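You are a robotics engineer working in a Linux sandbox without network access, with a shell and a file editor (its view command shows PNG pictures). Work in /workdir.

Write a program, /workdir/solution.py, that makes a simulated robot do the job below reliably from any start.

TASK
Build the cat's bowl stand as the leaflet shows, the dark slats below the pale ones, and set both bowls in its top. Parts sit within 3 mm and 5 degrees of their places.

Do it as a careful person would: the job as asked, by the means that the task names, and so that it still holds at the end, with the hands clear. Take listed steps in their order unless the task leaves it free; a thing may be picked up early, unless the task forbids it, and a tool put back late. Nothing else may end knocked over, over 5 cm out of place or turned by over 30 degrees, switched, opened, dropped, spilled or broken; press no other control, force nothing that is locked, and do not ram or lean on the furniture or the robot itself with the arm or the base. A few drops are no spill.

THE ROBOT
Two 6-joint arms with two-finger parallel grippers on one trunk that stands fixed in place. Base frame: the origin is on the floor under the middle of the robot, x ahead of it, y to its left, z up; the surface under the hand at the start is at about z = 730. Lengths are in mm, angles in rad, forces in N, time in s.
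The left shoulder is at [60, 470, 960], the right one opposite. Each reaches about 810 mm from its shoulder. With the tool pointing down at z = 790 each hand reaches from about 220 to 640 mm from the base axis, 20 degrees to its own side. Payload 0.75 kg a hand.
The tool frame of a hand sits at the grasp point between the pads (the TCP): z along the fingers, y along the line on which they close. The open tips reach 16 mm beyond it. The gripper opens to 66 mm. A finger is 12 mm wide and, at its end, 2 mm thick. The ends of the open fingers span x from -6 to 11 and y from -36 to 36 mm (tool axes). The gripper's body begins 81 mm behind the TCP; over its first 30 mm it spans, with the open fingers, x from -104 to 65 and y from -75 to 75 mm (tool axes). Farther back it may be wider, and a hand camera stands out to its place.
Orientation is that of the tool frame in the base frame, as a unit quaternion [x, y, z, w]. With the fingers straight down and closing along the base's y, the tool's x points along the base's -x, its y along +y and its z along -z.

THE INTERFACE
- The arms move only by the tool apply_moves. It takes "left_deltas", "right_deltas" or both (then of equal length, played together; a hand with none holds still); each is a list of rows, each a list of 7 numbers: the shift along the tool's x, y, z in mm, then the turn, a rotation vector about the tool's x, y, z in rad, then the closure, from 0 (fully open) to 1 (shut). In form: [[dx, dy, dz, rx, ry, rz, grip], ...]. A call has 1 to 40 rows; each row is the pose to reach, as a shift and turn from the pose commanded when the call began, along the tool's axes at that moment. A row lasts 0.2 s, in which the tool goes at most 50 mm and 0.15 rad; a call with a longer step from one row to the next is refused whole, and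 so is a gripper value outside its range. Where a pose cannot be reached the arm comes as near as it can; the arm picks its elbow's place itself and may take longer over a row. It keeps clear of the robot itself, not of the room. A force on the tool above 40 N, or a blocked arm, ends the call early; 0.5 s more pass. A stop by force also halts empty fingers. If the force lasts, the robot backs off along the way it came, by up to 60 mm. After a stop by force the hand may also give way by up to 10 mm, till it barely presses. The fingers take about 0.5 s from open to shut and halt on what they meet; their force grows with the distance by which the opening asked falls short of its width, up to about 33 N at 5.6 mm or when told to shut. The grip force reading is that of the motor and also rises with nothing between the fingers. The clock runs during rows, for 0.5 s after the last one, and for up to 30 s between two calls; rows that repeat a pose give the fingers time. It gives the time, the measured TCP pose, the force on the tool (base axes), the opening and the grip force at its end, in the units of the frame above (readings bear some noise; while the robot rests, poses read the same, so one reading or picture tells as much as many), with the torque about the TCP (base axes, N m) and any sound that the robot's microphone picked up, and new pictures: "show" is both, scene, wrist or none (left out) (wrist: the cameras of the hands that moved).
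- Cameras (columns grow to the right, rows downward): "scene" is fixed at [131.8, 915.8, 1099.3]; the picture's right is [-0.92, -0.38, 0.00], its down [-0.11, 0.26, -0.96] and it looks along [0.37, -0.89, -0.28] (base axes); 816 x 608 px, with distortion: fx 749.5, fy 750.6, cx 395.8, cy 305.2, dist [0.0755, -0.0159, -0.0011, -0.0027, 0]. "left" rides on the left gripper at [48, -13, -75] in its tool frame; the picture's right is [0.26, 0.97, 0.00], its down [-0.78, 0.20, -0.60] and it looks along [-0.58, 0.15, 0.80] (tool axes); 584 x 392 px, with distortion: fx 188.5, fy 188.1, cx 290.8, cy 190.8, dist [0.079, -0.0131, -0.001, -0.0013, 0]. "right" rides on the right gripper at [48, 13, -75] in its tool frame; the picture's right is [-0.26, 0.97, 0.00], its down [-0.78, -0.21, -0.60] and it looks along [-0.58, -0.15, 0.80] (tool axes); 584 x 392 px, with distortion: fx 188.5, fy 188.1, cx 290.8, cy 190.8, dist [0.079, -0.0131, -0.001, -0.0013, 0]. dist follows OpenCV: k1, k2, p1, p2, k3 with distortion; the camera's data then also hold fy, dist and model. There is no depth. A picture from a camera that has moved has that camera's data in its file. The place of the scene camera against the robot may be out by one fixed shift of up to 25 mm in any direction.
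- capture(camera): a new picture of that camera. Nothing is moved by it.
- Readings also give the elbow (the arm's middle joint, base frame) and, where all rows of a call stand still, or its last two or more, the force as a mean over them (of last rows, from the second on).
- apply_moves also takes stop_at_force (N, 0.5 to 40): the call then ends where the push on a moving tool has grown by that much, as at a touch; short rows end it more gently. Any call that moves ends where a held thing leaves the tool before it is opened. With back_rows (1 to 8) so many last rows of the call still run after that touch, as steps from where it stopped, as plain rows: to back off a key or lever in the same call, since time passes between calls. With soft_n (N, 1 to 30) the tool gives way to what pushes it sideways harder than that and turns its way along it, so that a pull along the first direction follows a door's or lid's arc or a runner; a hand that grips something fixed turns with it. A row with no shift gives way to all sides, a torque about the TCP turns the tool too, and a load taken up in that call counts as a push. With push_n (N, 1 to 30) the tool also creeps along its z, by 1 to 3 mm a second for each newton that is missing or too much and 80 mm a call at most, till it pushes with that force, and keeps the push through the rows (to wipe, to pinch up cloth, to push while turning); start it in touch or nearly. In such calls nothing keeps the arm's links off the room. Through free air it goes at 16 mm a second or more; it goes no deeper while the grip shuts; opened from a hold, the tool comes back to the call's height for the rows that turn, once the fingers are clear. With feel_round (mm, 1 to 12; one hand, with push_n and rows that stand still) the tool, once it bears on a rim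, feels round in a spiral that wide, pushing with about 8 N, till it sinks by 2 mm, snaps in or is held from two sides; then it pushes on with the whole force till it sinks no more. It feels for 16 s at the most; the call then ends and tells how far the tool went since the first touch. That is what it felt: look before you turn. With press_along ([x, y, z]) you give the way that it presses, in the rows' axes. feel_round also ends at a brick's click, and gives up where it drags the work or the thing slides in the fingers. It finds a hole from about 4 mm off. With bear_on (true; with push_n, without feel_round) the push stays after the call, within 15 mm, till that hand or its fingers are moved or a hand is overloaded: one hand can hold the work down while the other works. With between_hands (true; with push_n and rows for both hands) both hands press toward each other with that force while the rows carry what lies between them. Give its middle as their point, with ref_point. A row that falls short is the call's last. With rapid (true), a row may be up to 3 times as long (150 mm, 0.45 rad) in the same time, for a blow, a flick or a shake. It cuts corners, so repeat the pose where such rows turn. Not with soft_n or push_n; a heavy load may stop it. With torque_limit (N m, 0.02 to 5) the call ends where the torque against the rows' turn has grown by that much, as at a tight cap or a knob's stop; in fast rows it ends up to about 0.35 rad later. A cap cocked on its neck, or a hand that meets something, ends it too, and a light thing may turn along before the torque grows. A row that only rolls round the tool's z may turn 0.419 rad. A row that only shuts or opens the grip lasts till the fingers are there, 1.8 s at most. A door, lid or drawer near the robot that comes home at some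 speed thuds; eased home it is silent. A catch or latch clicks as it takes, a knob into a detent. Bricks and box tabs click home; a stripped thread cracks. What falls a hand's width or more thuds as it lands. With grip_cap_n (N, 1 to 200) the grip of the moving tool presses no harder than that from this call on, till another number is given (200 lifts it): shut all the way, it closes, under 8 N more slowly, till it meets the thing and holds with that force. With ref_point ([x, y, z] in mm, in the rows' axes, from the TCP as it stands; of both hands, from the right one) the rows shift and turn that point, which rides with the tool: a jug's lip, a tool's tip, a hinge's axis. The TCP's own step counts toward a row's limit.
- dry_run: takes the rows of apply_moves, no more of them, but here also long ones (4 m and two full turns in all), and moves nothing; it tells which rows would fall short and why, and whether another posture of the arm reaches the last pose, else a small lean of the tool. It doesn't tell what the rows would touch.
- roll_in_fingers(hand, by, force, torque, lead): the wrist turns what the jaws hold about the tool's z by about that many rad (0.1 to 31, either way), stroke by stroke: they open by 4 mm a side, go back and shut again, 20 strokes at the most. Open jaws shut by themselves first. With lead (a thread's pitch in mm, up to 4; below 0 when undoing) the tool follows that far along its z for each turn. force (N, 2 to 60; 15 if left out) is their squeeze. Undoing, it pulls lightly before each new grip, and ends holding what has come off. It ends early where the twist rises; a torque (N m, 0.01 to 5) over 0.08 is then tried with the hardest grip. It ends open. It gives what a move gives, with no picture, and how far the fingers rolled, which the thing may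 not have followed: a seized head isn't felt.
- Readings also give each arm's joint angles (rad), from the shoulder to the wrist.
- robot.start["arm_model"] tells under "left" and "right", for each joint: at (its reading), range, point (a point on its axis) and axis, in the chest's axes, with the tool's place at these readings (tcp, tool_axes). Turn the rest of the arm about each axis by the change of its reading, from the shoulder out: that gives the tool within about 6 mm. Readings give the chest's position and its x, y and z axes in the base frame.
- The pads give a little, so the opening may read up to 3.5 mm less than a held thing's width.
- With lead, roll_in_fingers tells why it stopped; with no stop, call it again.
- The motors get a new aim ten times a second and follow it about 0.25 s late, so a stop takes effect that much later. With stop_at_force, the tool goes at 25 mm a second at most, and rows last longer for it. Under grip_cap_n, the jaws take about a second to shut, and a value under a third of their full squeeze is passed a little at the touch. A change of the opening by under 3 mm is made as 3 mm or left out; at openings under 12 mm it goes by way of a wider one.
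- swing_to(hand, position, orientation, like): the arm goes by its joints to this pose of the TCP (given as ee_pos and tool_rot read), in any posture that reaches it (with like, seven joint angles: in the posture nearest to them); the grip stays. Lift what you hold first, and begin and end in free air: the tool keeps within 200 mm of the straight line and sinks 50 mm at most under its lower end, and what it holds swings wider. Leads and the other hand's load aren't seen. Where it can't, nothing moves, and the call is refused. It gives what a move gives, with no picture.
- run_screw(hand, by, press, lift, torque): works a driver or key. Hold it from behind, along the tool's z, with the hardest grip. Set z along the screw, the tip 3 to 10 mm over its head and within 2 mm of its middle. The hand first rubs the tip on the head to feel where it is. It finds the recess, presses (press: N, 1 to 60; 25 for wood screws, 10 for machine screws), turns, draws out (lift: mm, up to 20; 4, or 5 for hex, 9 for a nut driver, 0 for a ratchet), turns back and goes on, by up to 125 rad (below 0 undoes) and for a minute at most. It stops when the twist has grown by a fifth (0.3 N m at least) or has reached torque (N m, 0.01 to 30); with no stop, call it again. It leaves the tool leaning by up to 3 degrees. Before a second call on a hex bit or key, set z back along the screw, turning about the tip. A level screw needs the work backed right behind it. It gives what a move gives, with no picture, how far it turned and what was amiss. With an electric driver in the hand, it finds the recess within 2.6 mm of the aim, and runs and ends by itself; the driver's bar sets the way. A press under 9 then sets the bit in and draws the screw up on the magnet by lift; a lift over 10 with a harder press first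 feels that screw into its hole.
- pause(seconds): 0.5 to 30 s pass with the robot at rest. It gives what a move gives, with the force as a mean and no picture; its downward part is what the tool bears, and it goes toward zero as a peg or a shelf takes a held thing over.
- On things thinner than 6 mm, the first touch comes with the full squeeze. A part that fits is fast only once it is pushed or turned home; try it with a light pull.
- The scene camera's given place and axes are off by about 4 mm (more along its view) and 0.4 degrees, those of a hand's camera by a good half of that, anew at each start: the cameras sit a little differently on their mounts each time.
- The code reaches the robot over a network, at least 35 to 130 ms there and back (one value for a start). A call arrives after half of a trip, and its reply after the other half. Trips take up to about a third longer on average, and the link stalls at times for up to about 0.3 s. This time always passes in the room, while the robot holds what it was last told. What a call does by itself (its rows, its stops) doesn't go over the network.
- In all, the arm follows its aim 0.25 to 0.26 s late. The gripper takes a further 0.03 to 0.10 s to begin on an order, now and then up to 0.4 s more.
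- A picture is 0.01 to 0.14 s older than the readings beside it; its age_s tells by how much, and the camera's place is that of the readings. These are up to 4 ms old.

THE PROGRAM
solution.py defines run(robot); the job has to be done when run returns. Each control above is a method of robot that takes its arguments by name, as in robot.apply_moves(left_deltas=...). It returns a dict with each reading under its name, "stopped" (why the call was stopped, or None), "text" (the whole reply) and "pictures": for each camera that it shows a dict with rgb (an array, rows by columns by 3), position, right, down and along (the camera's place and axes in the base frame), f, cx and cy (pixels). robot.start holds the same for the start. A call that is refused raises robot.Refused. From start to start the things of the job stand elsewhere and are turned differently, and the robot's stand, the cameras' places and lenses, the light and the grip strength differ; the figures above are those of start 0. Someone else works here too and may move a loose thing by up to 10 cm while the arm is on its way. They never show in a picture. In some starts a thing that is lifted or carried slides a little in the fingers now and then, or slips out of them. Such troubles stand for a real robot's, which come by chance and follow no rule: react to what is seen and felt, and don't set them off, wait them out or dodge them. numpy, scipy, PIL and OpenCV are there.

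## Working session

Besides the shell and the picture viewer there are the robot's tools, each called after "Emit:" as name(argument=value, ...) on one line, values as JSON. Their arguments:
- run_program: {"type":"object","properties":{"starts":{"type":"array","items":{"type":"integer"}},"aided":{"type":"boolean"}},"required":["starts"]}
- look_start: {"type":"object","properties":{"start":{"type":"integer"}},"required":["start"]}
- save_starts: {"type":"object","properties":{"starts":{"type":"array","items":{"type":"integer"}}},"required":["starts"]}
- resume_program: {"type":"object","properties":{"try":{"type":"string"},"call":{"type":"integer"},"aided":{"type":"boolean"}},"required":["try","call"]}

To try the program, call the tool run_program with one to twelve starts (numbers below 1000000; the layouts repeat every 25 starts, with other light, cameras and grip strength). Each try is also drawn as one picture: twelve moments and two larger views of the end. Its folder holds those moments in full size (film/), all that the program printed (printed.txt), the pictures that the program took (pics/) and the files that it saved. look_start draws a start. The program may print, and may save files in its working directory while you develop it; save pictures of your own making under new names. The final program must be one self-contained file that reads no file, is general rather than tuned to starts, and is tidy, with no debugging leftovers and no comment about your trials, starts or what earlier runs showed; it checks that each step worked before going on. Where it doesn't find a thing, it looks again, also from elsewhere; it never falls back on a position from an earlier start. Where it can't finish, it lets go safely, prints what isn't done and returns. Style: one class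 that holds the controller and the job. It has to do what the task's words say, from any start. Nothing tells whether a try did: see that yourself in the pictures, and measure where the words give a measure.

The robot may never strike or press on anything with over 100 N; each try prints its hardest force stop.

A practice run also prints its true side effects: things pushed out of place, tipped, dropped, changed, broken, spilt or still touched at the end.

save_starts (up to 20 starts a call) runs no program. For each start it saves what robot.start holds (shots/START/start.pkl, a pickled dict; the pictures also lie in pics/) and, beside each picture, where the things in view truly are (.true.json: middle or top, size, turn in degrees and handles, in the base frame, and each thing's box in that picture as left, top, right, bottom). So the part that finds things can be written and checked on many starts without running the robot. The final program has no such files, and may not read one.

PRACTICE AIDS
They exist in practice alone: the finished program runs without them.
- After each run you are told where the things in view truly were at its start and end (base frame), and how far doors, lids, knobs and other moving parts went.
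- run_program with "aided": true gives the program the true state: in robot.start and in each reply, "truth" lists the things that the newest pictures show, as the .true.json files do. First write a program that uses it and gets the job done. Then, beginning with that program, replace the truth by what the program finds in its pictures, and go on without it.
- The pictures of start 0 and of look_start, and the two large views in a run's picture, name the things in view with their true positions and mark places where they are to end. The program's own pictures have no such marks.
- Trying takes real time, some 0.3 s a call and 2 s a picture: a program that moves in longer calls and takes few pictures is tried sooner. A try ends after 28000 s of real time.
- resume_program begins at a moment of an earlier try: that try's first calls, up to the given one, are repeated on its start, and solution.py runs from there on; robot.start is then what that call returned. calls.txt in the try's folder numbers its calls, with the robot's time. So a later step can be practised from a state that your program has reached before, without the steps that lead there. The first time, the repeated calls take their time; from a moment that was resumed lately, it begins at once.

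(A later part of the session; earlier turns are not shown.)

```bash
cd /workdir/dev && cat see.py find.py
```

```text
    # ------------------------------------------------------------ seeing

    def picture(self, name):
        picture = self.robot.capture(camera=name)['pictures'][name]
        arm = self.arms.get(name)
        if arm is None:
            view = make_view(picture, self.scene_pose)
        else:
            arm.q = joints_for(arm, camera_pose(picture) @ inverse(arm.given_mount))[0]
            view = make_view(picture, self.true_tool(arm), self.true_mount(arm))
            view.q = arm.q
            mask_fingers(view, arm.opening)
            arm.lens = arm.lens or view
        view.arm, view.rgb = arm, view.rgb * self.balance[name]
        view.robot = [link for other in self.arms.values() if other is not arm for link in self.links(other)]
        return view

    def viewpoints(self, arm, target, distance, headings, leans):
        """Tool poses from which the hand's camera sees the target clear of the fingers."""
        tools = tool_at((0, 0, 0), np.reshape(headings, (-1, 1)), np.reshape(leans, (1, -1))).reshape(-1, 4, 4)
        spot = arm.given_mount[:3, 3] + distance * unit([-0.2, 0.05 * arm.side, 1])
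        return shifted(tools, target - tools[:, :3, :3] @ spot)

    def find_plinth(self, view):
        """The places where a fixed view may show the plinth, best first."""
        found = []
        for height in PLINTH_HEIGHT + np.array([-15, 0, 15]):
            for place in sweep([view], PLINTH, height, ((280, 780), (-300, 420)), rad(np.arange(-90, 90, 3)), 2, 4, 3):
                body = thing(PLINTH, place)
                known = belief([body], spread(8, (0.3, 0.3, 2)))
                seek([view], body, known.doubt)
                fit([view], [body], [known])
                face = np.vstack([circle(radius, at, 12) for at in BOWL_HOLES for radius in (20, 40, 62)])
                grey = sample(view.rgb, pixels(view, carry(body.pose, np.insert(face, 2, 10, 1)))).mean(1)
                found.append((agreement(body) - np.mean(grey < 0.7 * np.percentile(grey, 80)), body.pose))
        return [pose([*place[:2, 3], PLINTH_HEIGHT - 10]) @ spin(EZ, turn_of(place)[2])
                for _, place in sorted(found, key=lambda item: -item[0])]

    def set_ground(self, floor):
        """The bare relief: the board, the robot's own trunk, and the leaflets that lean behind the plinth."""
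        x, y = np.ogrid[:RELIEF_SIZE[0], :RELIEF_SIZE[1]]
        behind, aside = (row[0] * (x + RELIEF_CORNER[0]) + row[1] * (y + RELIEF_CORNER[1]) + row[3]
                         for row in inverse(self.site)[:2])
        behind -= np.where(np.abs(aside) < 215, 106, 180)
        self.ground = np.where(x + RELIEF_CORNER[0] < 120, 1300, np.maximum(BOARD + 1.4 * behind, floor)).astype(np.float32)

    def scan(self, arm):
        """Pictures of this arm's side of the board, one by one; each round takes them from other places."""
        self.park(self.other(arm))
        twist, shift = 35 * np.sin(2.1 * self.rounds), 45 * np.sin(self.rounds * np.array([1.3, 2.7]))
        for x, y, heading, distance in SCAN:
            target = carry(self.site, np.array([[x + shift[0], arm.side * (y + shift[1]), 0]]))[0]
            tools = self.viewpoints(arm, target, distance, rad(arm.side * (heading + twist)), rad(np.arange(10, 50, 5)))
            tools = tools[self.reachable(arm, tools)]
            tools = tools[headroom(self.heights(arm, 12), tools, self.bulk(arm)) > 15]
            if len(tools):
                self.travel(arm, tools[0])
                yield self.picture(arm.name)
        self.park(arm)

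    def locate(self, view):
        """Find from the plinth where a hand's view was taken, and learn from it; returns whether that worked."""
        known = self.expect([view])
        aim(view, [self.plinth], known.doubt)
        fit([view], [self.plinth], [known], reaches=(4, 2))
        tried, agreed = self.plinth.support[0]
        if agreed > 0.45 * tried + 12:
            self.learn(known)
            return True
        view.pose = known.poses[0]
        return False

    def even_colours(self, name, views):
        """Take a camera's colour cast out, by the plinth's pale wood."""
        gain = PALE_WOOD / np.maximum(face_colour(views, self.plinth), 100)
        self.balance[name] = (gain / gain[1]).astype(np.float32)
        for view in views:
            view.rgb = view.rgb * self.balance[name]

    def calibrate(self, site):
        """Scan round the plinth that may be at this site, learning the arms' errors; returns the views if it is."""
        self.site = self.plinth.pose = site
        self.things, views = [self.plinth], []
        self.set_ground(BOARD + 110)
        for arm in self.arms.values():
            arm.errors, arm.doubt = np.zeros(len(ARM_ERRORS)), np.diag(ARM_ERRORS ** 2)
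            own, located = zip(*[(view, self.locate(view)) for view in self.scan(arm)])
            if sum(located) < 3:
                return None
            self.even_colours(arm.name, own)
            views += own
        return views

    def pictures(self, arms, scene=True):
        return [self.picture(name) for name in [arm.name for arm in arms] + ['scene'] * scene]

    def adjust(self, views, doubts, ties=()):
        """Fit the views, and some bodies that are given with their doubts, to all else that is known.

        Returns what came out for the hands.
        """
        subjects = [body for body, _ in doubts]
        held = [arm.held for arm in self.arms.values()]
        rest = [body for body in self.things if not among(body, subjects + held)]
        hands = [[view for view in views if view.arm is arm] for arm in self.arms.values()]
        hands = [self.expect(own) for own in hands if own]
        beliefs = [belief([view], spread(0.4, 0.03)) for view in views if not view.arm]
        beliefs += [belief([body], doubt) for body, doubt in doubts]
        if among(self.plinth, rest):
            frame = [self.plinth] + [body for body in rest if body.seat]
            for body in frame[1:]:
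                body.pose = where(body.seat)
            slope = np.vstack([leverage(body.pose[:3, 3] - self.plinth.pose[:3, 3]) for body in frame])
            play = block_diag(spread(0.01, 0.001), *[spread(0.3, 0.4)] * (len(frame) - 1))
            beliefs.append(belief(frame, slope @ spread((0.3, 0.3, 0.1), (0.03, 0.03, 0.08)) @ slope.T + play))
        others = [belief([body], doubt_of(body, 0.3 if body is self.rack else 1.5))
                  for body in rest if body is not self.plinth and not body.seat]
        fit(views, subjects + rest, hands + beliefs + others, ties=ties, reaches=(5, 3, 2))
        for known in others:
            known.items[0].pose = known.poses[0]
        return hands

    def second_guess(self, views, part, doubt):
        """Search more widely for a part, and move it if it fits clearly better elsewhere; returns whether it did."""
        guess, others = thing(part.shape, part.pose), [body for body in self.things if body is not part]
        seek(views, guess, doubt, others)
        fit(views, [guess], [belief([guess], doubt)], others, reaches=(3, 2))
        better = merit(guess) > merit(part) + 3 + 0.04 * part.support[:, 0].sum() and agreement(guess) > 0.5
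        if better:
            part.pose = guess.pose
        return better

    def look(self, views, part, distance):
        """Measure where a resting part is, which may have moved by some distance; returns whether it is seen."""
        hands = self.adjust(views, [(part, doubt_of(part, 1.2))])
        lengthwise = spread((0, 0.2 * part.shape.bounds[1, 1], 0), 0, part.pose)
        if self.second_guess(views, part, doubt_of(part, distance) + lengthwise):
            hands = self.adjust(views, [(part, doubt_of(part, 1.2))])
        for known in hands:
            self.learn(known)
        return agreement(part) > 0.55

    def watch(self, views):
        """Measure where the part in the first view's hand is: in the fingers, and against all else."""
        arm, part = views[0].arm, views[0].arm.held
        flat = not among(part.shape, (TOP, BOWL))
        play = spread((1, 0.5, 1), (0.8, 1.2, 0.6)) if flat else spread(1, 2)
        slide = spread((4, 0.5, 4), (0.8, 5, 0.8)) if flat else spread((3, 2, 3), (8, 5, 4))
        for last in (False, True):
            in_hand = squared(arm.in_hand) if flat else arm.in_hand
            lever = leverage(in_hand[:3, 3] - PINCH)
            part.pose = self.true_tool(arm) @ in_hand
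            hands = self.adjust(views, [(part, spread(50, 50))], [(views[0], part, in_hand, lever @ play @ lever.T)])
            lever = np.kron(np.eye(2), views[0].pose[:3, :3]) @ lever
            slid = not last and self.second_guess(views, part, lever @ slide @ lever.T)
            arm.in_hand = inverse(views[0].pose) @ part.pose
            if not slid:
                break
        for known in hands:
            self.learn(known)

    def examine(self, part):
        """Look at a resting part with each hand in turn; returns the views."""
        views = []
        for arm in self.arms.values():
            self.park(self.other(arm))
            end = carry(part.pose, np.outer([-0.6, 0.6], part.shape.bounds[1] * EY))
            for distance in (170, 260):
                if self.point_camera(arm, part, end[np.argmax(arm.side * end[:, 1])], distance):
                    views.append(self.picture(arm.name))
        return views + [self.picture('scene')]

    def point_camera(self, arm, body, target, distance):
        """Go where the hand's camera sees much of the body round the target; returns whether there is such a place."""
        tools = self.viewpoints(arm, target, distance, rad(np.arange(0, 360, 20)), rad([0, 15, 30, 45]))
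        tools = tools[self.reachable(arm, tools)]
        tools = tools[headroom(self.heights(arm, 30), tools, self.bulk(arm)) > 20]
        view, scores = Record(**vars(arm.lens)), []
        view.robot = self.links(self.other(arm))
        for view.pose in tools:
            points = carry(body.pose, edge_points(view, body, self.things).points)
            scores.append(np.sum(np.exp(-np.linalg.norm(points - target, axis=1) / 80)))
        if scores:
            self.travel(arm, tools[np.argmax(scores)])
        return bool(scores)
    # ------------------------------------------------------------ finding the parts

    def area(self):
        """Where on the bench parts may lie."""
        x, y = self.site[:2, 3]
        return (x - 300, x + 200), (y - 560, y + 520)

    def settle(self, views, body, doubt):
        """Move a roughly placed body onto its edges in the views; returns how well it agrees with them."""
        views, known = best_views(views, body, 7, self.things), belief([body], doubt)
        if not views:
            return 0.0
        seek(views[:5], body, doubt, self.things, (3, 2.5, 2, 1.5, 1.2))
        fit(views, [body], [known], self.things, reaches=(3, 2))
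        return agreement(body)

    def turn_grooves(self, views, leg, lead=0.0):
        """Turn a leg by quarters if its grooves fit the views better so, by the lead; returns whether it did."""
        views, others = best_views(views, leg, 7, self.things), [body for body in self.things if body is not leg]
        options = [thing(LEG, leg.pose @ spin(EZ, quarter * np.pi / 2)) for quarter in range(4)]
        for option in options:
            fit(views, [option], [belief([option], spread(1.5, 3))], others, reaches=(2, 2))
        best = max(options, key=lambda option: merit(option) + lead * (option is options[0]))
        if best is not options[0]:
            leg.pose = best.pose
        return best is not options[0]

    def leg_candidates(self, views, count):
        for place in orange_rods(views, self.area(), BOARD, count, self.things):
            options = []
            for roll in rad([0, 30, 60]):
                leg = thing(LEG, place @ spin(EZ, roll))
                options.append((self.settle(views, leg, spread((2.5, 2.5, 4), (5, 5, 12), leg.pose)), leg))
            leg = max(options, key=lambda item: item[0])[1]
            self.turn_grooves(views, leg)
            yield self.settle(views, leg, spread(1.5, 3)), leg

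    def slab_candidates(self, views, shape, count):
        for height, attitude, shift, angle in RESTS[shape.name]:
            yaws, tried = [0] if shape is BOWL else np.arange(0, np.pi, 5 / shape.bounds[1, 1]), []
            for place in sweep(views, shape, BOARD + height, self.area(), yaws, 60, attitude=attitude):
                body = thing(shape, place)
                if len(tried) < count and not any(overlap(body, other) for other in self.things + tried):
                    score = self.settle(views, body, spread(shift, angle, place))
                    red, green, _ = face_colour(views, body, self.things)
                    dark = green < 135 and red > 1.1 * green
                    tried.append(body)
                    yield score * (among(shape, (PLINTH, TOP, BOWL)) or dark == (shape is DARK_SLAT)), body

    def search(self, views, shape, count):
        """Add up to count bodies of this shape that the views show to the known things; returns whether any is."""
        options = self.leg_candidates(views, count + 1) if shape is LEG else self.slab_candidates(views, shape, count + 3)
        found = 0
        for score, body in sorted(options, key=lambda item: -item[0]):
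            if found < count and score > 0.5 and not any(overlap(body, other) for other in self.things):
                found += 1
                base = next((base for base in (self.plinth, self.rack) if base.shape is shape), None)
                if base:
                    half_turn = spin(EZ, np.pi * (body.pose[0, 0] < 0))
                    base.pose, body = body.pose @ half_turn, base
                self.things.append(body)
                for seat in self.seats:
                    if seat.base is body and seat.part:
                        seat.part.pose = where(seat)
                        self.things.append(seat.part)
        return found > 0

    def missing(self):
        """The shapes of which some are not accounted for, with their number."""
        counts = [(shape, count - sum(body.shape is shape for body in self.things)) for shape, count in KIT]
        return [(shape, count) for shape, count in counts if count]

    def forget(self, body):
        """Strike out a thing that is not where it was thought to be, with all that is built on it."""
        if body.seat and among(self.plinth, self.things):
            body.seat.part = body.seat = None
        self.things = [other for other in self.things if other is not body and not (other.seat and other.seat.base is body)]

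    def refit(self, views):
        """Fit all things and the views to each other, and forget what the views do not bear out."""
        held = [arm.held for arm in self.arms.values()]
        for arm in self.arms.values():
            arm.doubt = np.diag(ARM_ERRORS ** 2) / 9
        loose = [body for body in self.things if not body.seat and not among(body, [self.plinth, *held])]
        for known in self.adjust(views, [(body, resting_doubt(body)) for body in loose]):
            self.learn(known)
        for body in [body for body in self.things if not among(body, held)]:
            if agreement(body) < (0.55 if among(body, loose) else 0.4 * (body.support[:, 0].sum() > 80)):
                self.forget(body)

    def search_all(self, views):
        """Search the views for all that is missing; the large things first, as they hide others."""
        for size in (130, 0, 0):
            missing = [(shape, count) for shape, count in self.missing() if shape.bounds[1, 1] > size + 2]
            if any([self.search(views, shape, count) for shape, count in missing]):
                self.refit(views)
        self.set_ground(BOARD)

    def take_stock(self):
        """Look over the whole board anew."""
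        self.rounds += 1
        self.set_ground(BOARD + 110)
        views = [view for arm in self.arms.values() for view in self.scan(arm)]
        self.refit(views)
        self.search_all(views)

    def survey(self):
        """Find the plinth, learn the errors of arms and cameras, and find the parts."""
        for arm in self.arms.values():
            self.swing(arm, self.home(arm))
        for guess in range(4):
            views = self.calibrate(self.find_plinth(self.picture('scene'))[guess])
            if views:
                break
            for arm in self.arms.values():
                self.park(arm)
        else:
            raise Trouble('the plinth is not to be seen')
        self.search_all(views)
        scene = self.picture('scene')
        known = belief([scene], spread(12, 0.4))
        aim(scene, self.things, known.doubt)
        fit([scene], self.things, [known])
        self.scene_pose = scene.pose
        self.even_colours('scene', [scene])
```

```bash
cd /workdir/dev && cat geo.py plan.py tracer.py rig.py
```

```text
import numpy as np
from scipy.spatial.transform import Rotation

# ---------------------------------------------------------------- rigid motions

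EX, EY, EZ = np.eye(3)
rad = np.radians


def unit(v):
    v = np.asarray(v, float)
    return v / np.maximum(np.linalg.norm(v, axis=-1, keepdims=True), 1e-12)


def turn(vector):
    """Rotation matrices of rotation vectors."""
    vector = np.asarray(vector, float)
    return Rotation.from_rotvec(vector.reshape(-1, 3)).as_matrix().reshape(vector.shape + (3,))


def turn_of(matrix):
    """Rotation vectors of rotation matrices (or of poses)."""
    matrix = np.asarray(matrix)[..., :3, :3]
    return Rotation.from_matrix(matrix.reshape(-1, 3, 3)).as_rotvec().reshape(matrix.shape[:-1])


def pose(place=(0, 0, 0), axes=np.eye(3)):
    """4 x 4 poses from places and rotation matrices."""
    place, axes = np.asarray(place, float), np.asarray(axes, float)
    out = np.zeros(np.broadcast_shapes(place.shape[:-1], axes.shape[:-2]) + (4, 4))
    out[..., :3, :3], out[..., :3, 3], out[..., 3, 3] = axes, place, 1.0
    return out


def spin(axis, angle):
    """Poses that only turn about an axis through the origin."""
    return pose(axes=turn(np.multiply.outer(angle, axis)))


def inverse(T):
    back = np.swapaxes(T[..., :3, :3], -1, -2)
    return pose(-(back @ T[..., :3, 3:])[..., 0], back)


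def carry(T, points):
    """Points (n, 3) of a frame, in the frame that the pose T is given in."""
    return points @ np.swapaxes(T[..., :3, :3], -1, -2) + T[..., None, :3, 3]


def nudge(T, step):
    """T shifted by step[:3] and turned about its own origin by step[3:], both in outer axes."""
    step = np.asarray(step, float)
    return pose(T[..., :3, 3] + step[..., :3], turn(step[..., 3:]) @ T[..., :3, :3])


def gap(A, B):
    """The step that nudges B onto A."""
    return np.concatenate([A[..., :3, 3] - B[..., :3, 3],
                           turn_of(A[..., :3, :3] @ np.swapaxes(B[..., :3, :3], -1, -2))], -1)


def shifted(T, shift):
    return pose(T[..., :3, 3] + shift, T[..., :3, :3])


def among(item, items):
    return any(item is other for other in items)


def skew(v):
    return np.cross(np.eye(3), v)


# ---------------------------------------------------------------- arm kinematics
# Joints: waist, shoulder, elbow, forearm roll, wrist pitch, wrist roll. With all
# six at zero the arm points straight up.

JOINT_AXES = np.array([EZ, EY, EY, EZ, EY, EZ])


def link_poses(arm, q):
    """Poses of the six joints' frames and of the tool, (..., 7, 4, 4)."""
    q = np.asarray(q, float)
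    lengths = [0, 0, arm.upper, 0, arm.fore, 0]
    T, out = pose(arm.shoulder), []
    for j in range(6):
        T = T @ pose(lengths[j] * EZ) @ spin(JOINT_AXES[j], q[..., j])
        out.append(T)
    return np.stack(out + [T @ pose(arm.tool * EZ)], -3)


def tool_pose(arm, q):
    return link_poses(arm, q)[..., 6, :, :]


def jacobian(arm, q):
    """Shift and turn of the tool for each joint's turn, (..., 6, 6)."""
    links = link_poses(arm, q)
    axes = (links[..., :6, :3, :3] @ JOINT_AXES[..., None])[..., 0]
    lever = links[..., 6:, :3, 3] - links[..., :6, :3, 3]
    return np.swapaxes(np.concatenate([np.cross(axes, lever), axes], -1), -1, -2)


def joints_for(arm, T, least_bend=0.0):
    """Elbow-up joint angles for tool poses, and the wrist's distance from the shoulder."""
    wrist = T[..., :3, 3] - arm.tool * T[..., :3, 2] - arm.shoulder
    span = np.linalg.norm(wrist, axis=-1)
    waist = np.arctan2(wrist[..., 1], wrist[..., 0])
    elbow = np.arccos(np.clip((span ** 2 - arm.upper ** 2 - arm.fore ** 2) / (2 * arm.upper * arm.fore),
                              -1, np.cos(least_bend)))
    shoulder = np.arccos(wrist[..., 2] / span) - np.arctan2(arm.fore * np.sin(elbow),
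                                                            arm.upper + arm.fore * np.cos(elbow))
    W = inverse(spin(EZ, waist) @ spin(EY, shoulder + elbow)) @ T
    return np.stack([waist, shoulder, elbow, np.arctan2(W[..., 1, 2], W[..., 0, 2]),
                     np.arccos(np.clip(W[..., 2, 2], -1, 1)),
                     np.arctan2(W[..., 2, 1], -W[..., 2, 0])], -1), span


def tool_at(place, heading=0.0, lean=0.0):
    """Tool pointing down, then leaned toward the heading; its camera trails behind."""
    return pose(place) @ spin(EZ, heading) @ spin(EY, np.pi - np.asarray(lean))
# ---------------------------------------------------------------- grasps and seats

PINCH = np.array([3.5, 0, 10])  # where the pads press, in the tool's frame


def pinches(points, headings, leans, roll=0):
    """Tool poses for all these pinch points (x runs along the heading), headings and leans, in degrees."""
    tools = pose(points)[:, None] @ spin(EX, rad(roll)) @ tool_at((0, 0, 0), 0.0, rad(leans)) @ pose(-PINCH)
    return (spin(EZ, rad(headings))[:, None, None] @ tools).reshape(-1, 4, 4)


def handle(shape, grasps, width, twins, reach=np.inf):
    """Tell a shape its grasps, the fingers' gap, and the turns that leave it alike.

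    A grasp costs more as it lies off the shape's middle line, by 1 at the reach.
    """
    pinch = carry(grasps, PINCH[None])[:, 0]
    shape.grasps, shape.width, shape.twins = grasps, width, np.array(twins)
    shape.grasp_cost = np.sum(pinch[:, :2] ** 2, 1) / reach ** 2 + 0.3 * (np.sum(pinch * grasps[:, :3, 2], 1) > -8)


HALF_TURNS = [np.eye(4), *spin(np.eye(3), np.pi)]
SLAT_GRASPS = pinches([(x, 0, 8) for x in range(-110, 111, 10)], [90, 270], range(-60, 61, 5))
handle(LEG, pinches([(x, 0, z) for x in (-9.5, -5, 0, 5, 9.5) for z in (-19, 0, 19)], [0, 90, 180, 270],
                    np.arange(-180, 180, 7.5)), 28.0, [np.eye(4), spin(unit([1, 1, 0]), np.pi)], 7)
handle(DARK_SLAT, SLAT_GRASPS, 8.0, HALF_TURNS, 70)
handle(PALE_SLAT, SLAT_GRASPS, 8.0, HALF_TURNS, 70)
handle(PANEL, pinches([(x, 0, 20) for x in range(-20, 21, 10)], [90, 270], range(-60, 61, 5)), 8.0, HALF_TURNS, 25)
handle(TOP, pinches([(0, 0, -2)], [0, 180], range(-45, 46, 3)), 29.0, HALF_TURNS)
# The outer finger slants from the bowl's flange to its wall; in any other grasp the bowl would swing.
handle(BOWL, np.concatenate([pinches([(0, 47.2 * side, -8.4)], range(0, 360, 15), range(-30, 46, 5), -32 * side)
                             for side in (-1, 1)]), 9.0, spin(EZ, rad(np.arange(0, 360, 15))))


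def squared(in_hand):
    """The nearest pose of a flat-faced part that lies flat between the pads."""
    across = in_hand[:3, :3] @ np.round(in_hand[1, :3])
    flat = pose(PINCH, turn(np.cross(across, EY))) @ pose(-PINCH) @ in_hand
    return shifted(flat, -flat[1, 3] * EY)


def spot(name, shape, base, at, yaw=0, entry=0.0, drop=0.0, attitude=UPRIGHT):
    """A place for a part on a base. The part meets its holes entry mm above it, and may be let go drop mm early."""
    return Record(name=name, shape=shape, base=base, local=pose(at) @ spin(EZ, rad(yaw)) @ attitude, entry=entry,
                  drop=drop, part=None)


def seats_on(plinth):
    """The leaflet's steps in their order; in each, the far seats come first."""
    rows, ends = (('far', 1), ('near', -1)), (('right', -1), ('left', 1))
    return [[spot(f'{row} {end} leg', LEG, plinth, (60 * x, 140 * y, 42), 180 * (y > 0) + 90 * (x != y), 15)
             for row, x in rows for end, y in ends],
            [spot(f'{row} dark slat', DARK_SLAT, plinth, (60 * x, 0, 26), 0, 64, 48) for row, x in rows],
            [spot(f'{row} pale slat', PALE_SLAT, plinth, (60 * x, 0, 58), 0, 32, 20) for row, x in rows],
            [spot(f'{end} end panel', PANEL, plinth, (0, 140 * y, 41.5), 90, 64, 30) for end, y in ends],
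            [spot('top', TOP, plinth, (0, 0, 82), 0, 15)],
            [spot(f'{end} bowl', BOWL, plinth, (0, 66 * y, 91.5), 0, 40, 30) for end, y in ends]]


def stops_on(rack, shape):
    """Where a part can stand on the rack, to be taken again by another grasp or by the other hand."""
    if shape is LEG:
        return [spot('rack', LEG, rack, (*at, 40), yaw, 15) for at in RACK_HOLES for yaw in (0, 90, 180, 270)] + \
            [spot('rack', LEG, rack, (0, y, 22), attitude=spin(EX, np.pi / 2) @ spin(EZ, roll))
             for y in (-72, 0, 72) for roll in rad([0, 90, 180, 270])]
    height = 8 - shape.bounds[0, 2]
    return [spot('rack', shape, rack, (0, y, height)) for y in (-72, -36, 0, 36, 72) if shape is not TOP]


def where(place):
    return place.base.pose @ place.local


def misfit(part, place):
    """How far each of the part's corners is from where the place wants it."""
    corners = box_points(part.shape.bounds)
    return carry(part.pose, corners) - carry(where(place), corners)


def align(part, target):
    """Of the part's poses that look alike, take the one nearest to the target."""
    twins = part.pose @ part.shape.twins
    part.pose = twins[np.argmin(np.linalg.norm(gap(twins, target)[:, 3:], axis=1))]
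import time, traceback, os
np.set_printoptions(precision=2,suppress=True,linewidth=200)
LOGF=[None]
def say(*a):
    s=' '.join(str(x) for x in a)
    if LOGF[0] is None: print(s)
    else: LOGF[0].write(s+'\n'); LOGF[0].flush()
def g6(g): return '[%.1f %.1f %.1f|%.1f %.1f %.1f]'%(*g[:3],*np.degrees(g[3:]))
def tl(T): return 'h%d/l%d'%(np.degrees(np.arctan2(-T[0,1],T[1,1])),np.degrees(np.arctan2(-T[2,0],-T[2,2])))
def overlay(view,bodies,scale=2):
    im=np.clip(view.rgb,0,255).astype(np.uint8)[...,::-1].copy()
    im[view.free<0.5]=im[view.free<0.5]//4*3+np.array([40,0,0],np.uint8)
    im=cv2.resize(im,None,fx=scale,fy=scale,interpolation=cv2.INTER_CUBIC)
    for b in bodies:
        f=edge_points(view,b,bodies,spacing=4)
        if not len(f.at): continue
        f=find_steps(view,b,f,2); ok=((np.abs(f.offset)<0.7)*f.strength).max(1)>0
        for p,n,o in zip(f.at,f.across,ok):
            t=n[::-1]*(1,-1)*1.1; a=((p-t+.5)*scale-.5)*16; c=((p+t+.5)*scale-.5)*16
            cv2.line(im,tuple(int(x) for x in a),tuple(int(x) for x in c),(0,200,0) if o else (255,0,255),1,cv2.LINE_AA,4)
    return im
class Dev(StandBuilder):
    goal=None; out='.'; save=True
    def p(s,*a): say('#%d'%s.robot.n,*a)
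    def note(s,t): s.p('TROUBLE',t)
    def travel(s,arm,goal):
        r=super().travel(arm,goal); g=gap(s.true_tool(arm),goal)
        if np.abs(g[:3]).max()>8: s.p('travel',arm.name,goal[:3,3].round(),'MISS',g6(g))
        return r
    def lower(s,arm,goal,way=EZ,free=True):
        super().lower(arm,goal,way,free); g=gap(s.true_tool(arm),goal)
        h=misfit(arm.held,s.goal)[:,2] if arm.held and s.goal else None
        s.p('  down' if not free else '  low',g6(g),'F%.0f'%s.robot.last[arm.name+'_wrist_force'][2],'' if h is None else 'h %.1f..%.1f'%(h.min(),h.max()))
    def set_grip(s,arm,o):
        super().set_grip(arm,o)
        if o==0: s.p('  shut %.1f'%arm.opening)
    def report(s,tag,views,part,g,pl):
        t='  %s %s %.2f n=%s %s'%(tag,''.join(v.arm.name[0] if v.arm else 's' for v in views),agreement(part),part.support[:,0].round().astype(int),g6(g))
        if s.goal is not None: t+=' goal '+g6(gap(part.pose,where(s.goal)))
        a=views[0].arm; bias=np.linalg.norm((s.seen_tool(a)-s.true_tool(a))[:3,3]) if a else 0
        if bias>1: t+=' bias %.1f'%bias
        if np.abs(gap(s.plinth.pose,pl)[:3]).max()>.7: t+=' PLINTH '+g6(gap(s.plinth.pose,pl))
        for b in s.things:
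            if b is not part and hasattr(b,'support') and b.support[:,0].sum()>50 and agreement(b)<.4: t+=' ?%s%s %.2f/%d'%(b.shape.name,b.pose[:2,3].round().astype(int),agreement(b),b.support[:,0].sum())
        s.p(t); s.dump(views)
    def dump(s,views):
        if not s.save: return
        os.makedirs(s.out+'/ov',exist_ok=True)
        for v in views: cv2.imwrite(s.out+'/ov/%03d%s.jpg'%(v.n,v.arm.name[0] if v.arm else 's'),overlay(v,s.things),[cv2.IMWRITE_JPEG_QUALITY,85])
    def picture(s,name):
        v=super().picture(name); v.n=s.robot.n; return v
    def second_guess(s,views,part,doubt):
        m,T=merit(part),part.pose; r=super().second_guess(views,part,doubt)
        if r: s.p('  GUESS merit was %.1f'%m,g6(gap(part.pose,T)))
        return r
    def turn_grooves(s,views,leg,lead=0.0):
        r=super().turn_grooves(views,leg,lead)
        if r and lead: s.p('  GROOVES turned')
        return r
    def look(s,views,part,distance):
        T,pl=part.pose,s.plinth.pose; r=super().look(views,part,distance); s.report('look',views,part,gap(part.pose,T),pl); return r
    def watch(s,views):
        a=views[0].arm; T,pl=a.in_hand.copy(),s.plinth.pose; super().watch(views); s.report('watch',views,a.held,gap(a.in_hand,T),pl)
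    def forget(s,b):
        s.p('FORGET',b.shape.name,b.pose[:3,3].round(),'%.2f'%agreement(b) if hasattr(b,'support') else ''); super().forget(b)
    def search_all(s,views):
        old=list(s.things); super().search_all(views)
        s.p('FOUND',' '.join('%s%s:%.2f'%(b.shape.name,b.pose[:3,3].round().astype(int).tolist(),agreement(b)) for b in s.things if not among(b,old)) if s.rounds else len(s.things),'MISSING',[(a.name,n) for a,n in s.missing()])
        if s.rounds or s.missing(): s.dump(views)
    def pick(s,move):
        part=move.part; s.goal=None; s.p('PICK',part.shape.name,part.pose[:3,3].round(),move.arm.name,carry(move.grasp,PINCH[None])[0].round(),tl(part.pose@move.twin@move.grasp),'cost %.1f open %d'%(move.cost,move.opening),'for',move.goal.name)
        return super().pick(move)
    def put(s,move):
        s.goal=move.goal; s.p('PUT',move.goal.name,where(move.goal)[:3,3].round(),tl(where(move.goal)@inverse(move.arm.in_hand@move.twin)))
        try: return super().put(move)
        finally: s.goal=None
def dev_run(robot,main):
    LOGF[0]=open('trace.txt','w'); t=time.time()
    b=Dev(Logged(robot))
    try: getattr(b,main)()
    except Exception: say(traceback.format_exc()); print(traceback.format_exc()[-300:])
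    say('real %.0f s'%(time.time()-t),'cpu %.0f'%time.process_time(),'undone',[x.name for x in b.seats if not x.part])
"""Development wrapper: logs calls and replies (pictures as PNG bytes), and replays them."""
import pickle, copy, cv2, numpy as np
def pack(r):
    r=dict(r)
    if r.get('pictures'):
        r['pictures']={k:{**p,'rgb':cv2.imencode('.png',np.asarray(p['rgb']),[cv2.IMWRITE_PNG_COMPRESSION,1])[1].tobytes()} for k,p in r['pictures'].items()}
    return r
def unpack(r):
    r=dict(r)
    if r.get('pictures'):
        r['pictures']={k:{**p,'rgb':cv2.imdecode(np.frombuffer(p['rgb'],np.uint8),1)} for k,p in r['pictures'].items()}
    return r
class Logged:
    def __init__(s,robot):
        s._r=robot; s.start=robot.start; s.Refused=robot.Refused; s._f=open('calls.pkl','wb'); s.n=0; s.last=robot.start
        pickle.dump(('start',{},pack(robot.start)),s._f)
    def __getattr__(s,name):
        def call(**k):
            try: r=getattr(s._r,name)(**k)
            except s.Refused as e:
                pickle.dump((name,k,str(e)),s._f); s._f.flush(); raise
            s.n+=1; s.last=r
            pickle.dump((name,k,pack(r)),s._f); s._f.flush(); return r
        return call
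def read_log(d):
    L=[]
    with open(d+'/calls.pkl','rb') as f:
        while True:
            try: L.append(pickle.load(f))
            except EOFError: return L
class End(BaseException): pass
class Replay:
    class Refused(Exception): pass
    def __init__(s,d,stop=None):
        s.L=read_log(d); s.start=unpack(s.L[0][2]); s.n=0; s.stop=stop; s.last=s.start
    def __getattr__(s,name):
        def call(**k):
            if s.n+1>=len(s.L) or s.n==s.stop: raise End()
            s.n+=1; nm,kk,r=s.L[s.n]
            if nm!=name or (name=='capture' and kk!=k): raise End(f'diverged at {s.n}: {nm} vs {name}')
            if isinstance(r,str): raise s.Refused(r)
            s.last=r
            return unpack(r)
        return call
```

```bash
cd /workdir && wc runs/012_start2*/trace.txt && cat runs/012_start26/trace.txt | cut -c1-200 | head -330 | tail -110
```

```text
  424  4956 27301 runs/012_start26/trace.txt
  393  4822 26387 runs/012_start27/trace.txt
  171  2032 11016 runs/012_start28/trace.txt
  988 11810 64704 total
#478 PUT far pale slat [637.  41. 813.] h-89/l48
#483   watch lrs 0.83 n=[ 67 140   8] [0.6 -2.6 -1.6|0.3 0.3 0.3] goal [1.3 5.8 50.3|0.9 0.2 0.2]
#484   low [-0.6 -1.1 1.1|0.3 -0.0 -0.2] F1 h 38.2..39.4
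#486   watch lr 0.86 n=[ 65 131] [0.2 2.1 1.7|-0.2 0.7 -0.3] goal [1.7 -0.3 36.7|0.7 0.1 0.3]
#487   down [-1.7 0.2 -2.9|0.1 0.5 -0.0] F0 h 20.9..21.2
#490   watch lrs 0.79 n=[ 40 108   5] [0.5 -1.3 -2.7|0.3 -0.9 -0.4] goal [-2.7 2.7 21.4|-0.7 0.9 -0.1]
#491   down [-1.8 -0.3 -3.0|-0.1 0.1 -0.1] F1 h 0.9..1.3
#492   down [-0.4 -0.8 2.3|-0.2 -0.1 -0.0] F3 h 0.1..1.0
#499   look lrs 0.89 n=[75 73 26] [0.7 -0.1 -0.4|-0.1 0.7 -0.1] goal [0.8 0.0 -0.4|-0.1 0.7 -0.1]
#499 PICK pale slat [ 532. -193.  758.] right [ -0. -10.   8.] h0/l49 cost 1.6 open 21 for near pale slat
#503   look rs 0.88 n=[78 38] [0.8 -0.7 -0.4|-0.8 -0.0 -0.0]
#505   low [0.9 0.1 1.2|0.1 -0.3 -0.1] F2 
#506   down [-0.3 0.9 -0.2|0.2 -0.0 0.3] F2 
#507   shut 6.8
#509   GUESS merit was 0.7 [-1.5 -0.3 -1.4|-0.4 5.3 -1.1]
#509   watch r 0.62 n=[72] [-1.4 -1.1 -2.5|0.7 3.8 0.4]
#509 PUT near pale slat [516.  41. 813.] h90/l53
#515   watch rls 0.74 n=[ 57 109  43] [-2.2 1.8 -2.0|1.5 -1.6 -0.7] goal [-1.1 -3.0 54.1|1.8 -1.6 -1.1] bias 2.1
#516   low [0.5 0.5 0.0|0.3 0.1 -0.2] F2 h 37.5..38.7
#518   watch rl 0.91 n=[34 87] [1.1 -1.6 -0.0|-0.8 0.3 0.2] goal [0.6 -1.1 37.8|-0.2 0.6 0.3] bias 1.2
#519   down [0.8 0.7 3.9|0.4 -0.1 -0.1] F4 h 27.1..29.0
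#522   GUESS merit was -4.3 [0.1 0.8 -1.2|-3.5 -0.5 -0.7]
#522   watch rls 0.93 n=[29 66 42] [3.6 -0.4 1.5|-0.3 4.3 -0.2] goal [0.3 -1.8 25.8|-4.1 -0.0 0.5]
#526   watch rls 0.90 n=[ 29 107  40] [-0.4 1.0 0.4|0.4 0.1 0.4] goal [-2.4 -2.6 64.1|-4.0 0.2 0.0]
#527   low [-0.0 0.0 1.4|0.0 -0.0 0.2] F2 h 39.4..39.5
#529   watch rl 0.94 n=[29 88] [0.3 -0.7 0.4|-0.2 0.1 -0.1] goal [-0.8 -1.2 39.0|0.0 -0.0 0.5]
#530   down [0.9 0.9 8.7|0.5 -0.5 0.0] F6 h 31.6..34.1
#533   watch rls 0.90 n=[31 73 44] [3.2 0.4 0.2|-0.1 3.3 -0.3] goal [-0.7 -1.6 29.6|-2.6 -0.8 0.1]
#537   GUESS merit was 52.9 [1.3 -0.2 -0.7|0.5 -0.2 0.9]
#537   watch rls 0.79 n=[ 27 112  42] [-2.8 0.6 -0.2|0.0 0.4 0.2] goal [-1.8 -1.7 63.9|-3.0 -0.8 -0.2]
#538   low [0.0 -0.4 -0.6|-0.3 -0.0 -0.2] F1 h 36.7..37.9
#540   watch rl 0.77 n=[40 86] [-0.6 0.3 -0.2|0.2 0.5 0.4] goal [-0.5 -2.0 37.7|-0.7 0.3 -0.4]
#541   down [0.4 1.4 3.7|0.3 -0.0 -0.1] F3 h 27.1..28.4
#544   GUESS merit was -36.2 [1.0 3.3 -2.1|-1.2 -1.7 0.5]
#544   watch rls 0.80 n=[36 68 41] [-0.6 -0.7 2.4|-0.8 4.1 -1.1] goal [0.6 2.1 27.1|-3.5 -0.8 1.0]
#548   GUESS merit was 40.7 [0.7 -0.4 -0.3|0.3 -0.5 0.6]
#548   watch rls 0.76 n=[ 41 111  43] [2.0 0.1 -2.4|0.3 0.5 0.5] goal [0.9 -2.9 62.5|-3.9 -0.7 0.3]
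#549   low [0.7 0.3 1.1|-0.1 -0.1 -0.2] F1 h 39.0..39.2
#551   GUESS merit was 36.7 [-0.1 -0.6 0.5|0.2 -1.3 0.5]
#551   watch rl 0.79 n=[29 91] [-0.1 -0.2 0.0|-0.2 -0.0 -0.0] goal [-1.3 -1.2 39.8|0.1 -0.1 0.1]
#552   down [0.9 -0.1 0.6|0.1 -0.0 -0.0] F2 h 24.4..24.9
#555   watch rls 0.77 n=[37 71 42] [1.0 0.3 0.5|0.1 -0.1 1.2] goal [-2.0 -1.3 24.6|0.1 1.0 -0.6]
#556   down [-0.4 0.6 0.8|0.3 0.2 -0.0] F1 h 24.2..25.4
#563   look rls 0.76 n=[41 41 50] [-0.3 -1.0 -0.2|0.1 -0.1 0.2] goal [-0.5 -1.0 -0.2|0.1 -0.1 0.2]
#563 PICK end panel [450. 459. 775.] left [ 0.  0. 20.] h0/l0 cost 5.4 open 21 for rack
#567   look ls 0.87 n=[79 63] [0.7 0.2 -0.6|-0.0 0.1 0.2]
#569   low [0.1 0.0 0.3|0.1 -0.0 0.4] F2 
#570   down [-2.0 -0.3 -1.5|-0.0 0.1 0.1] F1 
#571   shut 6.8
#573   watch l 0.71 n=[68] [0.2 0.2 -0.3|0.3 -0.5 0.2]
#573 PUT rack [426.  41. 789.] h90/l0
#576   watch ls 0.69 n=[68 31] [0.5 0.1 0.2|-0.1 1.2 -0.3] goal [0.4 -2.3 24.6|-1.3 0.2 0.2]
#577   low [-0.7 0.2 -0.9|0.0 0.2 0.2] F2 h 5.1..5.2
#578   down [-0.5 0.6 3.3|0.3 -0.0 -0.2] F6 h 1.1..1.5
#584   look ls 0.86 n=[71 38] [1.2 0.1 0.7|-0.3 0.1 -0.3] goal [1.2 0.1 0.7|-0.3 0.1 -0.3]
#584 PICK end panel [427.  41. 790.] right [ 0.  0. 20.] h89/l24 cost 0.4 open 21 for right end panel
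#588   look rs 0.84 n=[78 38] [-0.2 -0.7 0.2|0.5 0.3 0.0]
#590   low [0.6 0.1 0.4|0.2 -0.1 0.2] F2 
#591   down [-0.4 0.5 0.5|0.3 0.1 0.4] F2 
#592   shut 6.8
#594   GUESS merit was 0.1 [0.6 2.3 -0.6|-0.4 1.2 0.2]
#594   watch r 0.64 n=[71] [-2.4 -1.9 1.3|-0.5 -0.5 0.2]
#594 PUT right end panel [577. -99. 796.] h0/l24
#597   watch rs 0.53 n=[69  0] [0.3 0.9 -0.3|1.0 -0.2 -0.6] goal [-1.2 2.7 88.3|-0.9 0.0 0.3]
#598   low [-0.5 -0.0 -4.0|-0.1 0.1 0.1] F1 h 65.9..66.2
#599   watch r 0.49 n=[70] [1.6 0.1 0.0|0.3 -0.5 -0.2] goal [-1.8 0.1 65.8|-0.5 -0.5 0.1]
#600   down [-0.5 -0.0 0.5|-0.3 -0.0 -0.0] F1 h 56.4..56.6
#602   GUESS merit was 7.6 [19.9 0.3 -17.8|-2.3 -9.8 0.3]
#602   watch rs 0.53 n=[42  0] [-8.6 -0.1 26.1|2.1 -10.5 -0.6] goal [18.1 -0.0 35.9|-2.5 -10.6 -0.5]
#603   down [4.1 -3.9 4.3|-0.1 -0.4 -0.6] F1 h 40.0..40.7
#604   down [4.9 -3.6 3.7|0.1 -0.6 -0.7] F4 h 19.2..20.3
#605   down [5.1 -2.4 7.4|0.3 -0.8 -0.6] F6 h 4.8..6.3
#611   look rs 0.52 n=[64  0] [-0.6 -1.9 -0.2|1.5 -0.3 -1.1] goal [0.6 -1.7 -0.2|1.5 -0.3 -0.8]
#620   GUESS merit was -43.2 [-3.5 -1.1 21.2|5.0 6.9 -1.8]
#620   look lrrs 0.77 n=[45 88 46  0] [-3.4 -1.6 20.8|2.4 7.5 -0.6] goal [-1.8 -2.7 20.4|3.9 7.2 -1.4] ?leg[ 515 -100] 0.16/221 ?pale slat[516  40] 0.20/60
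#620 TROUBLE the right end panel does not sit right
#620 PICK end panel [ 573. -103.  817.] right [ 0.  0. 20.] h-2/l17 cost 0.3 open 21 for right end panel
#623   look rs 0.55 n=[73  0] [-0.5 -0.3 -0.6|-0.6 -1.1 0.5]
#634   look llrrs 0.75 n=[63 44 94 50  0] [-2.2 -0.3 1.6|0.6 0.1 0.2] ?leg[513 -99] 0.16/308 ?pale slat[515  41] 0.18/149
#634 PICK end panel [ 570. -103.  818.] right [ 0.  0. 20.] h-1/l18 cost 0.3 open 21 for right end panel
#637   look rs 0.60 n=[79  0] [-0.6 -0.5 0.4|0.8 0.7 1.1]
#639   low [0.6 0.0 0.8|0.1 -0.2 0.2] F2 
#640   down [-0.4 0.1 -1.4|-0.1 0.1 0.0] F2 
#641   shut 6.8
#643   watch r 0.52 n=[68] [-0.6 -1.4 -0.4|0.4 -0.6 0.9]
#643 PUT right end panel [ 572. -100.  796.] h0/l24
#646   watch rs 0.53 n=[71  0] [-0.7 0.1 -0.6|-0.1 -1.0 -0.2] goal [1.0 0.0 82.5|-0.2 -1.0 0.3]
#647   low [0.8 0.4 2.1|-0.0 -0.1 0.2] F2 h 72.0..72.2
#648   watch r 0.58 n=[72] [1.0 0.4 0.4|0.9 -1.8 -0.4] goal [0.5 0.8 71.5|-1.0 -1.9 0.2]
#649   down [-0.1 -0.2 1.0|-0.2 0.1 0.0] F2 h 56.9..57.0
#651   watch rs 0.53 n=[69  0] [0.3 -0.0 0.0|-0.0 0.1 0.1] goal [-0.2 -0.3 57.2|-0.1 0.3 -0.1]
#652   down [-0.1 0.2 1.7|0.3 0.1 -0.2] F1 h 37.6..37.9
#653   down [-1.6 -0.6 -1.6|-0.0 0.4 -0.0] F0 h 14.1..14.8
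#654   down [-0.2 1.2 4.2|0.1 -0.1 0.0] F6 h 2.2..2.3
#660   look rs 0.80 n=[68  0] [0.3 0.5 0.6|0.1 -0.1 -0.2] goal [0.3 0.6 0.6|0.1 -0.1 -0.2]
#660 PICK end panel [590. 460. 775.] left [ 0.  0. 20.] h0/l4 cost 0.0 open 21 for left end panel
#664   look ls 0.88 n=[80 55] [0.7 0.1 -0.3|0.1 -0.7 -0.2]
#666   low [-0.1 0.1 -1.1|0.0 0.2 -0.1] F2 
#667   down [0.3 0.2 -0.6|0.0 0.2 0.1] F1 
#668   shut 6.8
#670   watch l 0.73 n=[69] [0.1 0.3 -0.4|0.3 0.2 -0.1]
#670 PUT left end panel [577. 180. 797.] h-1/l5
#673   watch ls 0.63 n=[69 46] [0.0 0.1 -0.1|-0.2 0.0 -0.1] goal [-0.7 -0.6 82.4|0.5 -0.0 -0.1]
#674   low [0.1 0.0 1.2|0.1 -0.1 0.1] F2 h 71.1..71.3
#675   watch l 0.61 n=[69] [0.0 -0.1 -0.3|-0.1 0.1 0.1] goal [0.2 0.0 71.8|0.1 0.0 -0.1]
#676   down [-0.1 0.3 0.6|-0.1 -0.1 0.2] F1 h 56.5..56.7
#678   watch ls 0.63 n=[68 39] [0.0 0.1 0.6|0.1 -0.0 -0.1] goal [-0.4 0.3 55.9|-0.2 -0.2 0.3]
#679   down [0.4 0.1 0.8|0.0 -0.0 0.1] F2 h 36.8..36.8
#680   down [-0.0 0.5 -0.3|0.0 0.1 0.1] F1 h 15.6..15.7
#681   down [0.2 -0.0 1.9|0.1 -0.1 0.2] F5 h -0.1..-0.0
```

```bash
cd /workdir && cat runs/012_start26/trace.txt | cut -c1-220 | tail -n +331 | head -75
```

```text
#687   look ls 0.83 n=[77 28] [1.0 0.3 0.2|-0.1 0.5 0.1] goal [1.0 0.4 0.2|-0.1 0.5 0.1]
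#687 PICK top [535. 340. 768.] left [ 0.  0. -2.] h-89/l29 cost 0.8 open 42 for top
#690   look ls 0.87 n=[235 292] [0.6 -0.1 -0.5|0.0 -0.1 0.1]
#692   low [1.1 0.5 0.3|-0.3 -0.3 -0.0] F1 
#693   down [-0.2 -0.3 0.6|-0.2 0.0 -0.3] F1 
#694   shut 29.3
#696   watch l 0.94 n=[108] [-1.2 0.3 -0.1|0.2 0.1 0.0]
#696 PUT top [574.  40. 837.] h-1/l30
#701   watch lrs 0.80 n=[107 214 188] [-0.0 0.1 0.0|0.0 -0.1 -0.0] goal [-0.4 0.8 35.2|0.4 0.3 0.3]
#702   low [-0.7 0.9 -1.0|0.2 0.2 -0.1] F-0 h 19.1..20.8
#704   watch lr 0.85 n=[107 195] [-0.0 -0.1 0.0|0.0 0.0 0.0] goal [-1.0 0.8 19.3|0.1 -0.0 -0.2]
#705   down [-0.4 0.7 -1.4|-0.1 0.2 0.1] F-1 h 4.8..6.3
#708   watch lrs 0.86 n=[106 178 187] [0.1 -0.0 0.1|-0.0 0.1 0.0] goal [-0.4 0.8 5.1|-0.0 0.3 0.1]
#709   down [0.8 -0.2 2.1|-0.1 0.0 0.1] F2 h -0.1..0.3
#716   look lrs 0.89 n=[276 235 232] [0.0 0.0 -0.2|-0.0 0.2 -0.1] goal [0.0 0.1 -0.2|-0.0 0.2 -0.1]
#716 PICK bowl [ 625. -338.  783.] right [-12. -46.  -8.] h0/l0 cost 2.2 open 22 for right bowl
#720   look rs 0.90 n=[134   0] [0.1 -3.6 -1.2|0.8 0.4 -0.2]
#722   low [0.3 -0.4 -0.4|0.2 0.0 -0.2] F1 
#723   down [-1.8 0.3 -0.8|0.1 0.0 0.4] F1 
#724   shut 7.6
#726   GUESS merit was -44.8 [0.4 2.2 -11.3|-4.6 -2.6 -1.0]
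#726   watch r 0.86 n=[120] [0.7 -5.8 9.5|3.9 -1.3 -0.4]
#726 PUT right bowl [572. -26. 846.] h-16/l-1
#729   watch rs 0.78 n=[123   0] [-0.1 -0.1 0.2|-0.0 0.1 -0.1] goal [0.1 1.5 64.0|0.2 -0.1 0.2]
#730   low [-0.1 -0.0 0.3|-0.2 -0.1 0.1] F1 h 46.0..46.4
#731   watch r 0.91 n=[121] [-0.0 -0.5 -1.3|0.2 0.2 0.2] goal [0.8 -1.7 48.0|-0.4 0.2 -0.2]
#732   down [0.5 0.0 1.3|-0.2 -0.1 0.3] F1 h 33.0..33.4
#734   watch rs 0.91 n=[122   0] [0.0 -0.1 -0.3|0.2 0.1 -0.1] goal [1.0 -0.5 34.7|-0.3 0.1 0.4]
#735   down [1.0 -0.8 0.4|-0.3 -0.0 -0.2] F1 h 15.3..15.8
#741   look rs 0.87 n=[120   0] [1.0 -1.6 1.1|0.8 0.2 0.0] goal [0.9 -1.5 1.1|0.8 0.2 0.1]
#741 PICK bowl [ 425. -401.  782.] right [-46. -12.  -8.] h75/l39 cost 4.0 open 22 for left bowl
#745   GUESS merit was 11.5 [-1.6 -3.6 -2.2|0.5 -0.1 -5.8]
#745   look rs 0.84 n=[142  32] [-2.5 -3.4 -2.0|0.4 -0.3 -5.9]
#745 PICK bowl [ 423. -404.  780.] right [-46. -12.  -8.] h24/l39 cost 4.0 open 22 for left bowl
#747 travel right [ 387. -334.  823.] MISS [-136.6 -26.4 0.3|-48.7 -3.5 137.7]
#749   look rs 0.88 n=[ 0 32] [1.3 0.4 -0.1|-0.3 0.5 0.0]
#752   low [-148.2 -25.4 29.2|-50.5 -3.2 144.3] F-1 
#755   down [-154.0 -12.4 51.6|-50.4 -3.3 143.7] F-1 
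#761 travel right [ 330. -400. 1000.] MISS [77.3 94.4 -140.9|-27.2 -5.7 80.4]
#762 TROUBLE the right hand was stopped: stopped in row 9 (right hand): the force on the tool passed its limit at 44 N (the readings are from after the stop); the commanded pose is now the measured one
#762 PICK bowl [ 424. -404.  780.] right [-46. -12.  -8.] h69/l39 cost 4.0 open 22 for left bowl
#769   look rs 0.84 n=[135  33] [-0.2 0.8 0.3|-0.3 0.0 0.1]
#771   low [4.1 3.3 2.4|0.5 -0.8 0.8] F2 
#772   down [2.1 2.8 0.7|0.0 -0.6 0.4] F3 
#773   shut 7.6
#775   watch r 0.61 n=[132] [0.4 -0.1 -0.1|-0.1 -0.7 1.0]
#775 PUT left bowl [575. 106. 846.] h104/l39
#776 travel right [524.  92. 909.] MISS [-145.1 -477.0 -18.5|0.3 0.2 -34.0]
#778   watch rs 0.63 n=[131  14] [-0.1 -0.2 0.2|-0.0 -0.0 0.1] goal [-146.7 -508.2 43.9|0.5 0.1 -34.0]
#780   low [-98.2 -422.2 4.1|1.2 -1.3 -28.0] F-2 h 49.9..53.1
#783   watch rs 0.66 n=[126  22] [-0.3 -1.0 1.2|-0.3 -0.8 -0.3] goal [-210.8 -476.9 51.5|1.4 -2.2 -25.5]
#785   low [-196.1 -448.8 -1.6|2.4 -2.2 -26.9] F1 h 43.3..49.3
#786   watch r 0.64 n=[127] [-0.1 -0.3 0.3|0.0 -0.0 0.1] goal [-195.8 -475.7 45.9|2.5 -2.2 -27.0]
#788   down [-167.6 -415.2 4.4|3.8 -2.1 -23.3] F1 h 34.8..42.1
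#790   watch rs 0.65 n=[126  15] [0.1 -0.2 0.2|0.0 0.0 -0.0] goal [-166.7 -438.2 37.3|3.8 -2.1 -23.3]
#793   watch rs 0.66 n=[128  18] [-0.0 -0.3 0.3|0.0 -0.1 0.1] goal [-251.1 -464.2 35.3|4.1 -2.7 -21.9]
#795   low [-225.9 -418.4 20.1|4.4 -4.3 -19.5] F-2 h 65.1..76.9
#798   watch rs 0.65 n=[125  15] [0.0 -0.6 0.5|0.0 -0.2 -0.1] goal [-229.9 -440.3 72.1|5.0 -5.0 -19.2]
#800   low [-207.2 -428.5 6.6|6.4 -5.5 -23.3] F2 h 50.1..65.8
#803   watch rs 0.65 n=[126  15] [0.1 -0.3 0.4|-0.0 0.0 -0.0] goal [-252.6 -465.7 52.7|6.6 -5.8 -22.4]
#805   low [-226.9 -420.1 3.8|6.5 -5.4 -20.5] F1 h 47.8..63.6
#806 TROUBLE the left bowl does not go in
#807   shut 7.2
#807 PUT left bowl [575. 105. 846.] h103/l38
#807 TROUBLE there is no clear way for the right hand
#808   shut 7.2
#808 PUT left bowl [575. 105. 846.] h103/l38
#808 TROUBLE there is no clear way for the right hand
#809   shut 7.2
#809 PUT left bowl [575. 105. 846.] h103/l38
#809 TROUBLE there is no clear way for the right hand
#810   shut 7.2
#810 PUT left bowl [575. 105. 846.] h103/l38
#810 TROUBLE there is no clear way for the right hand
#811   shut 7.2
```

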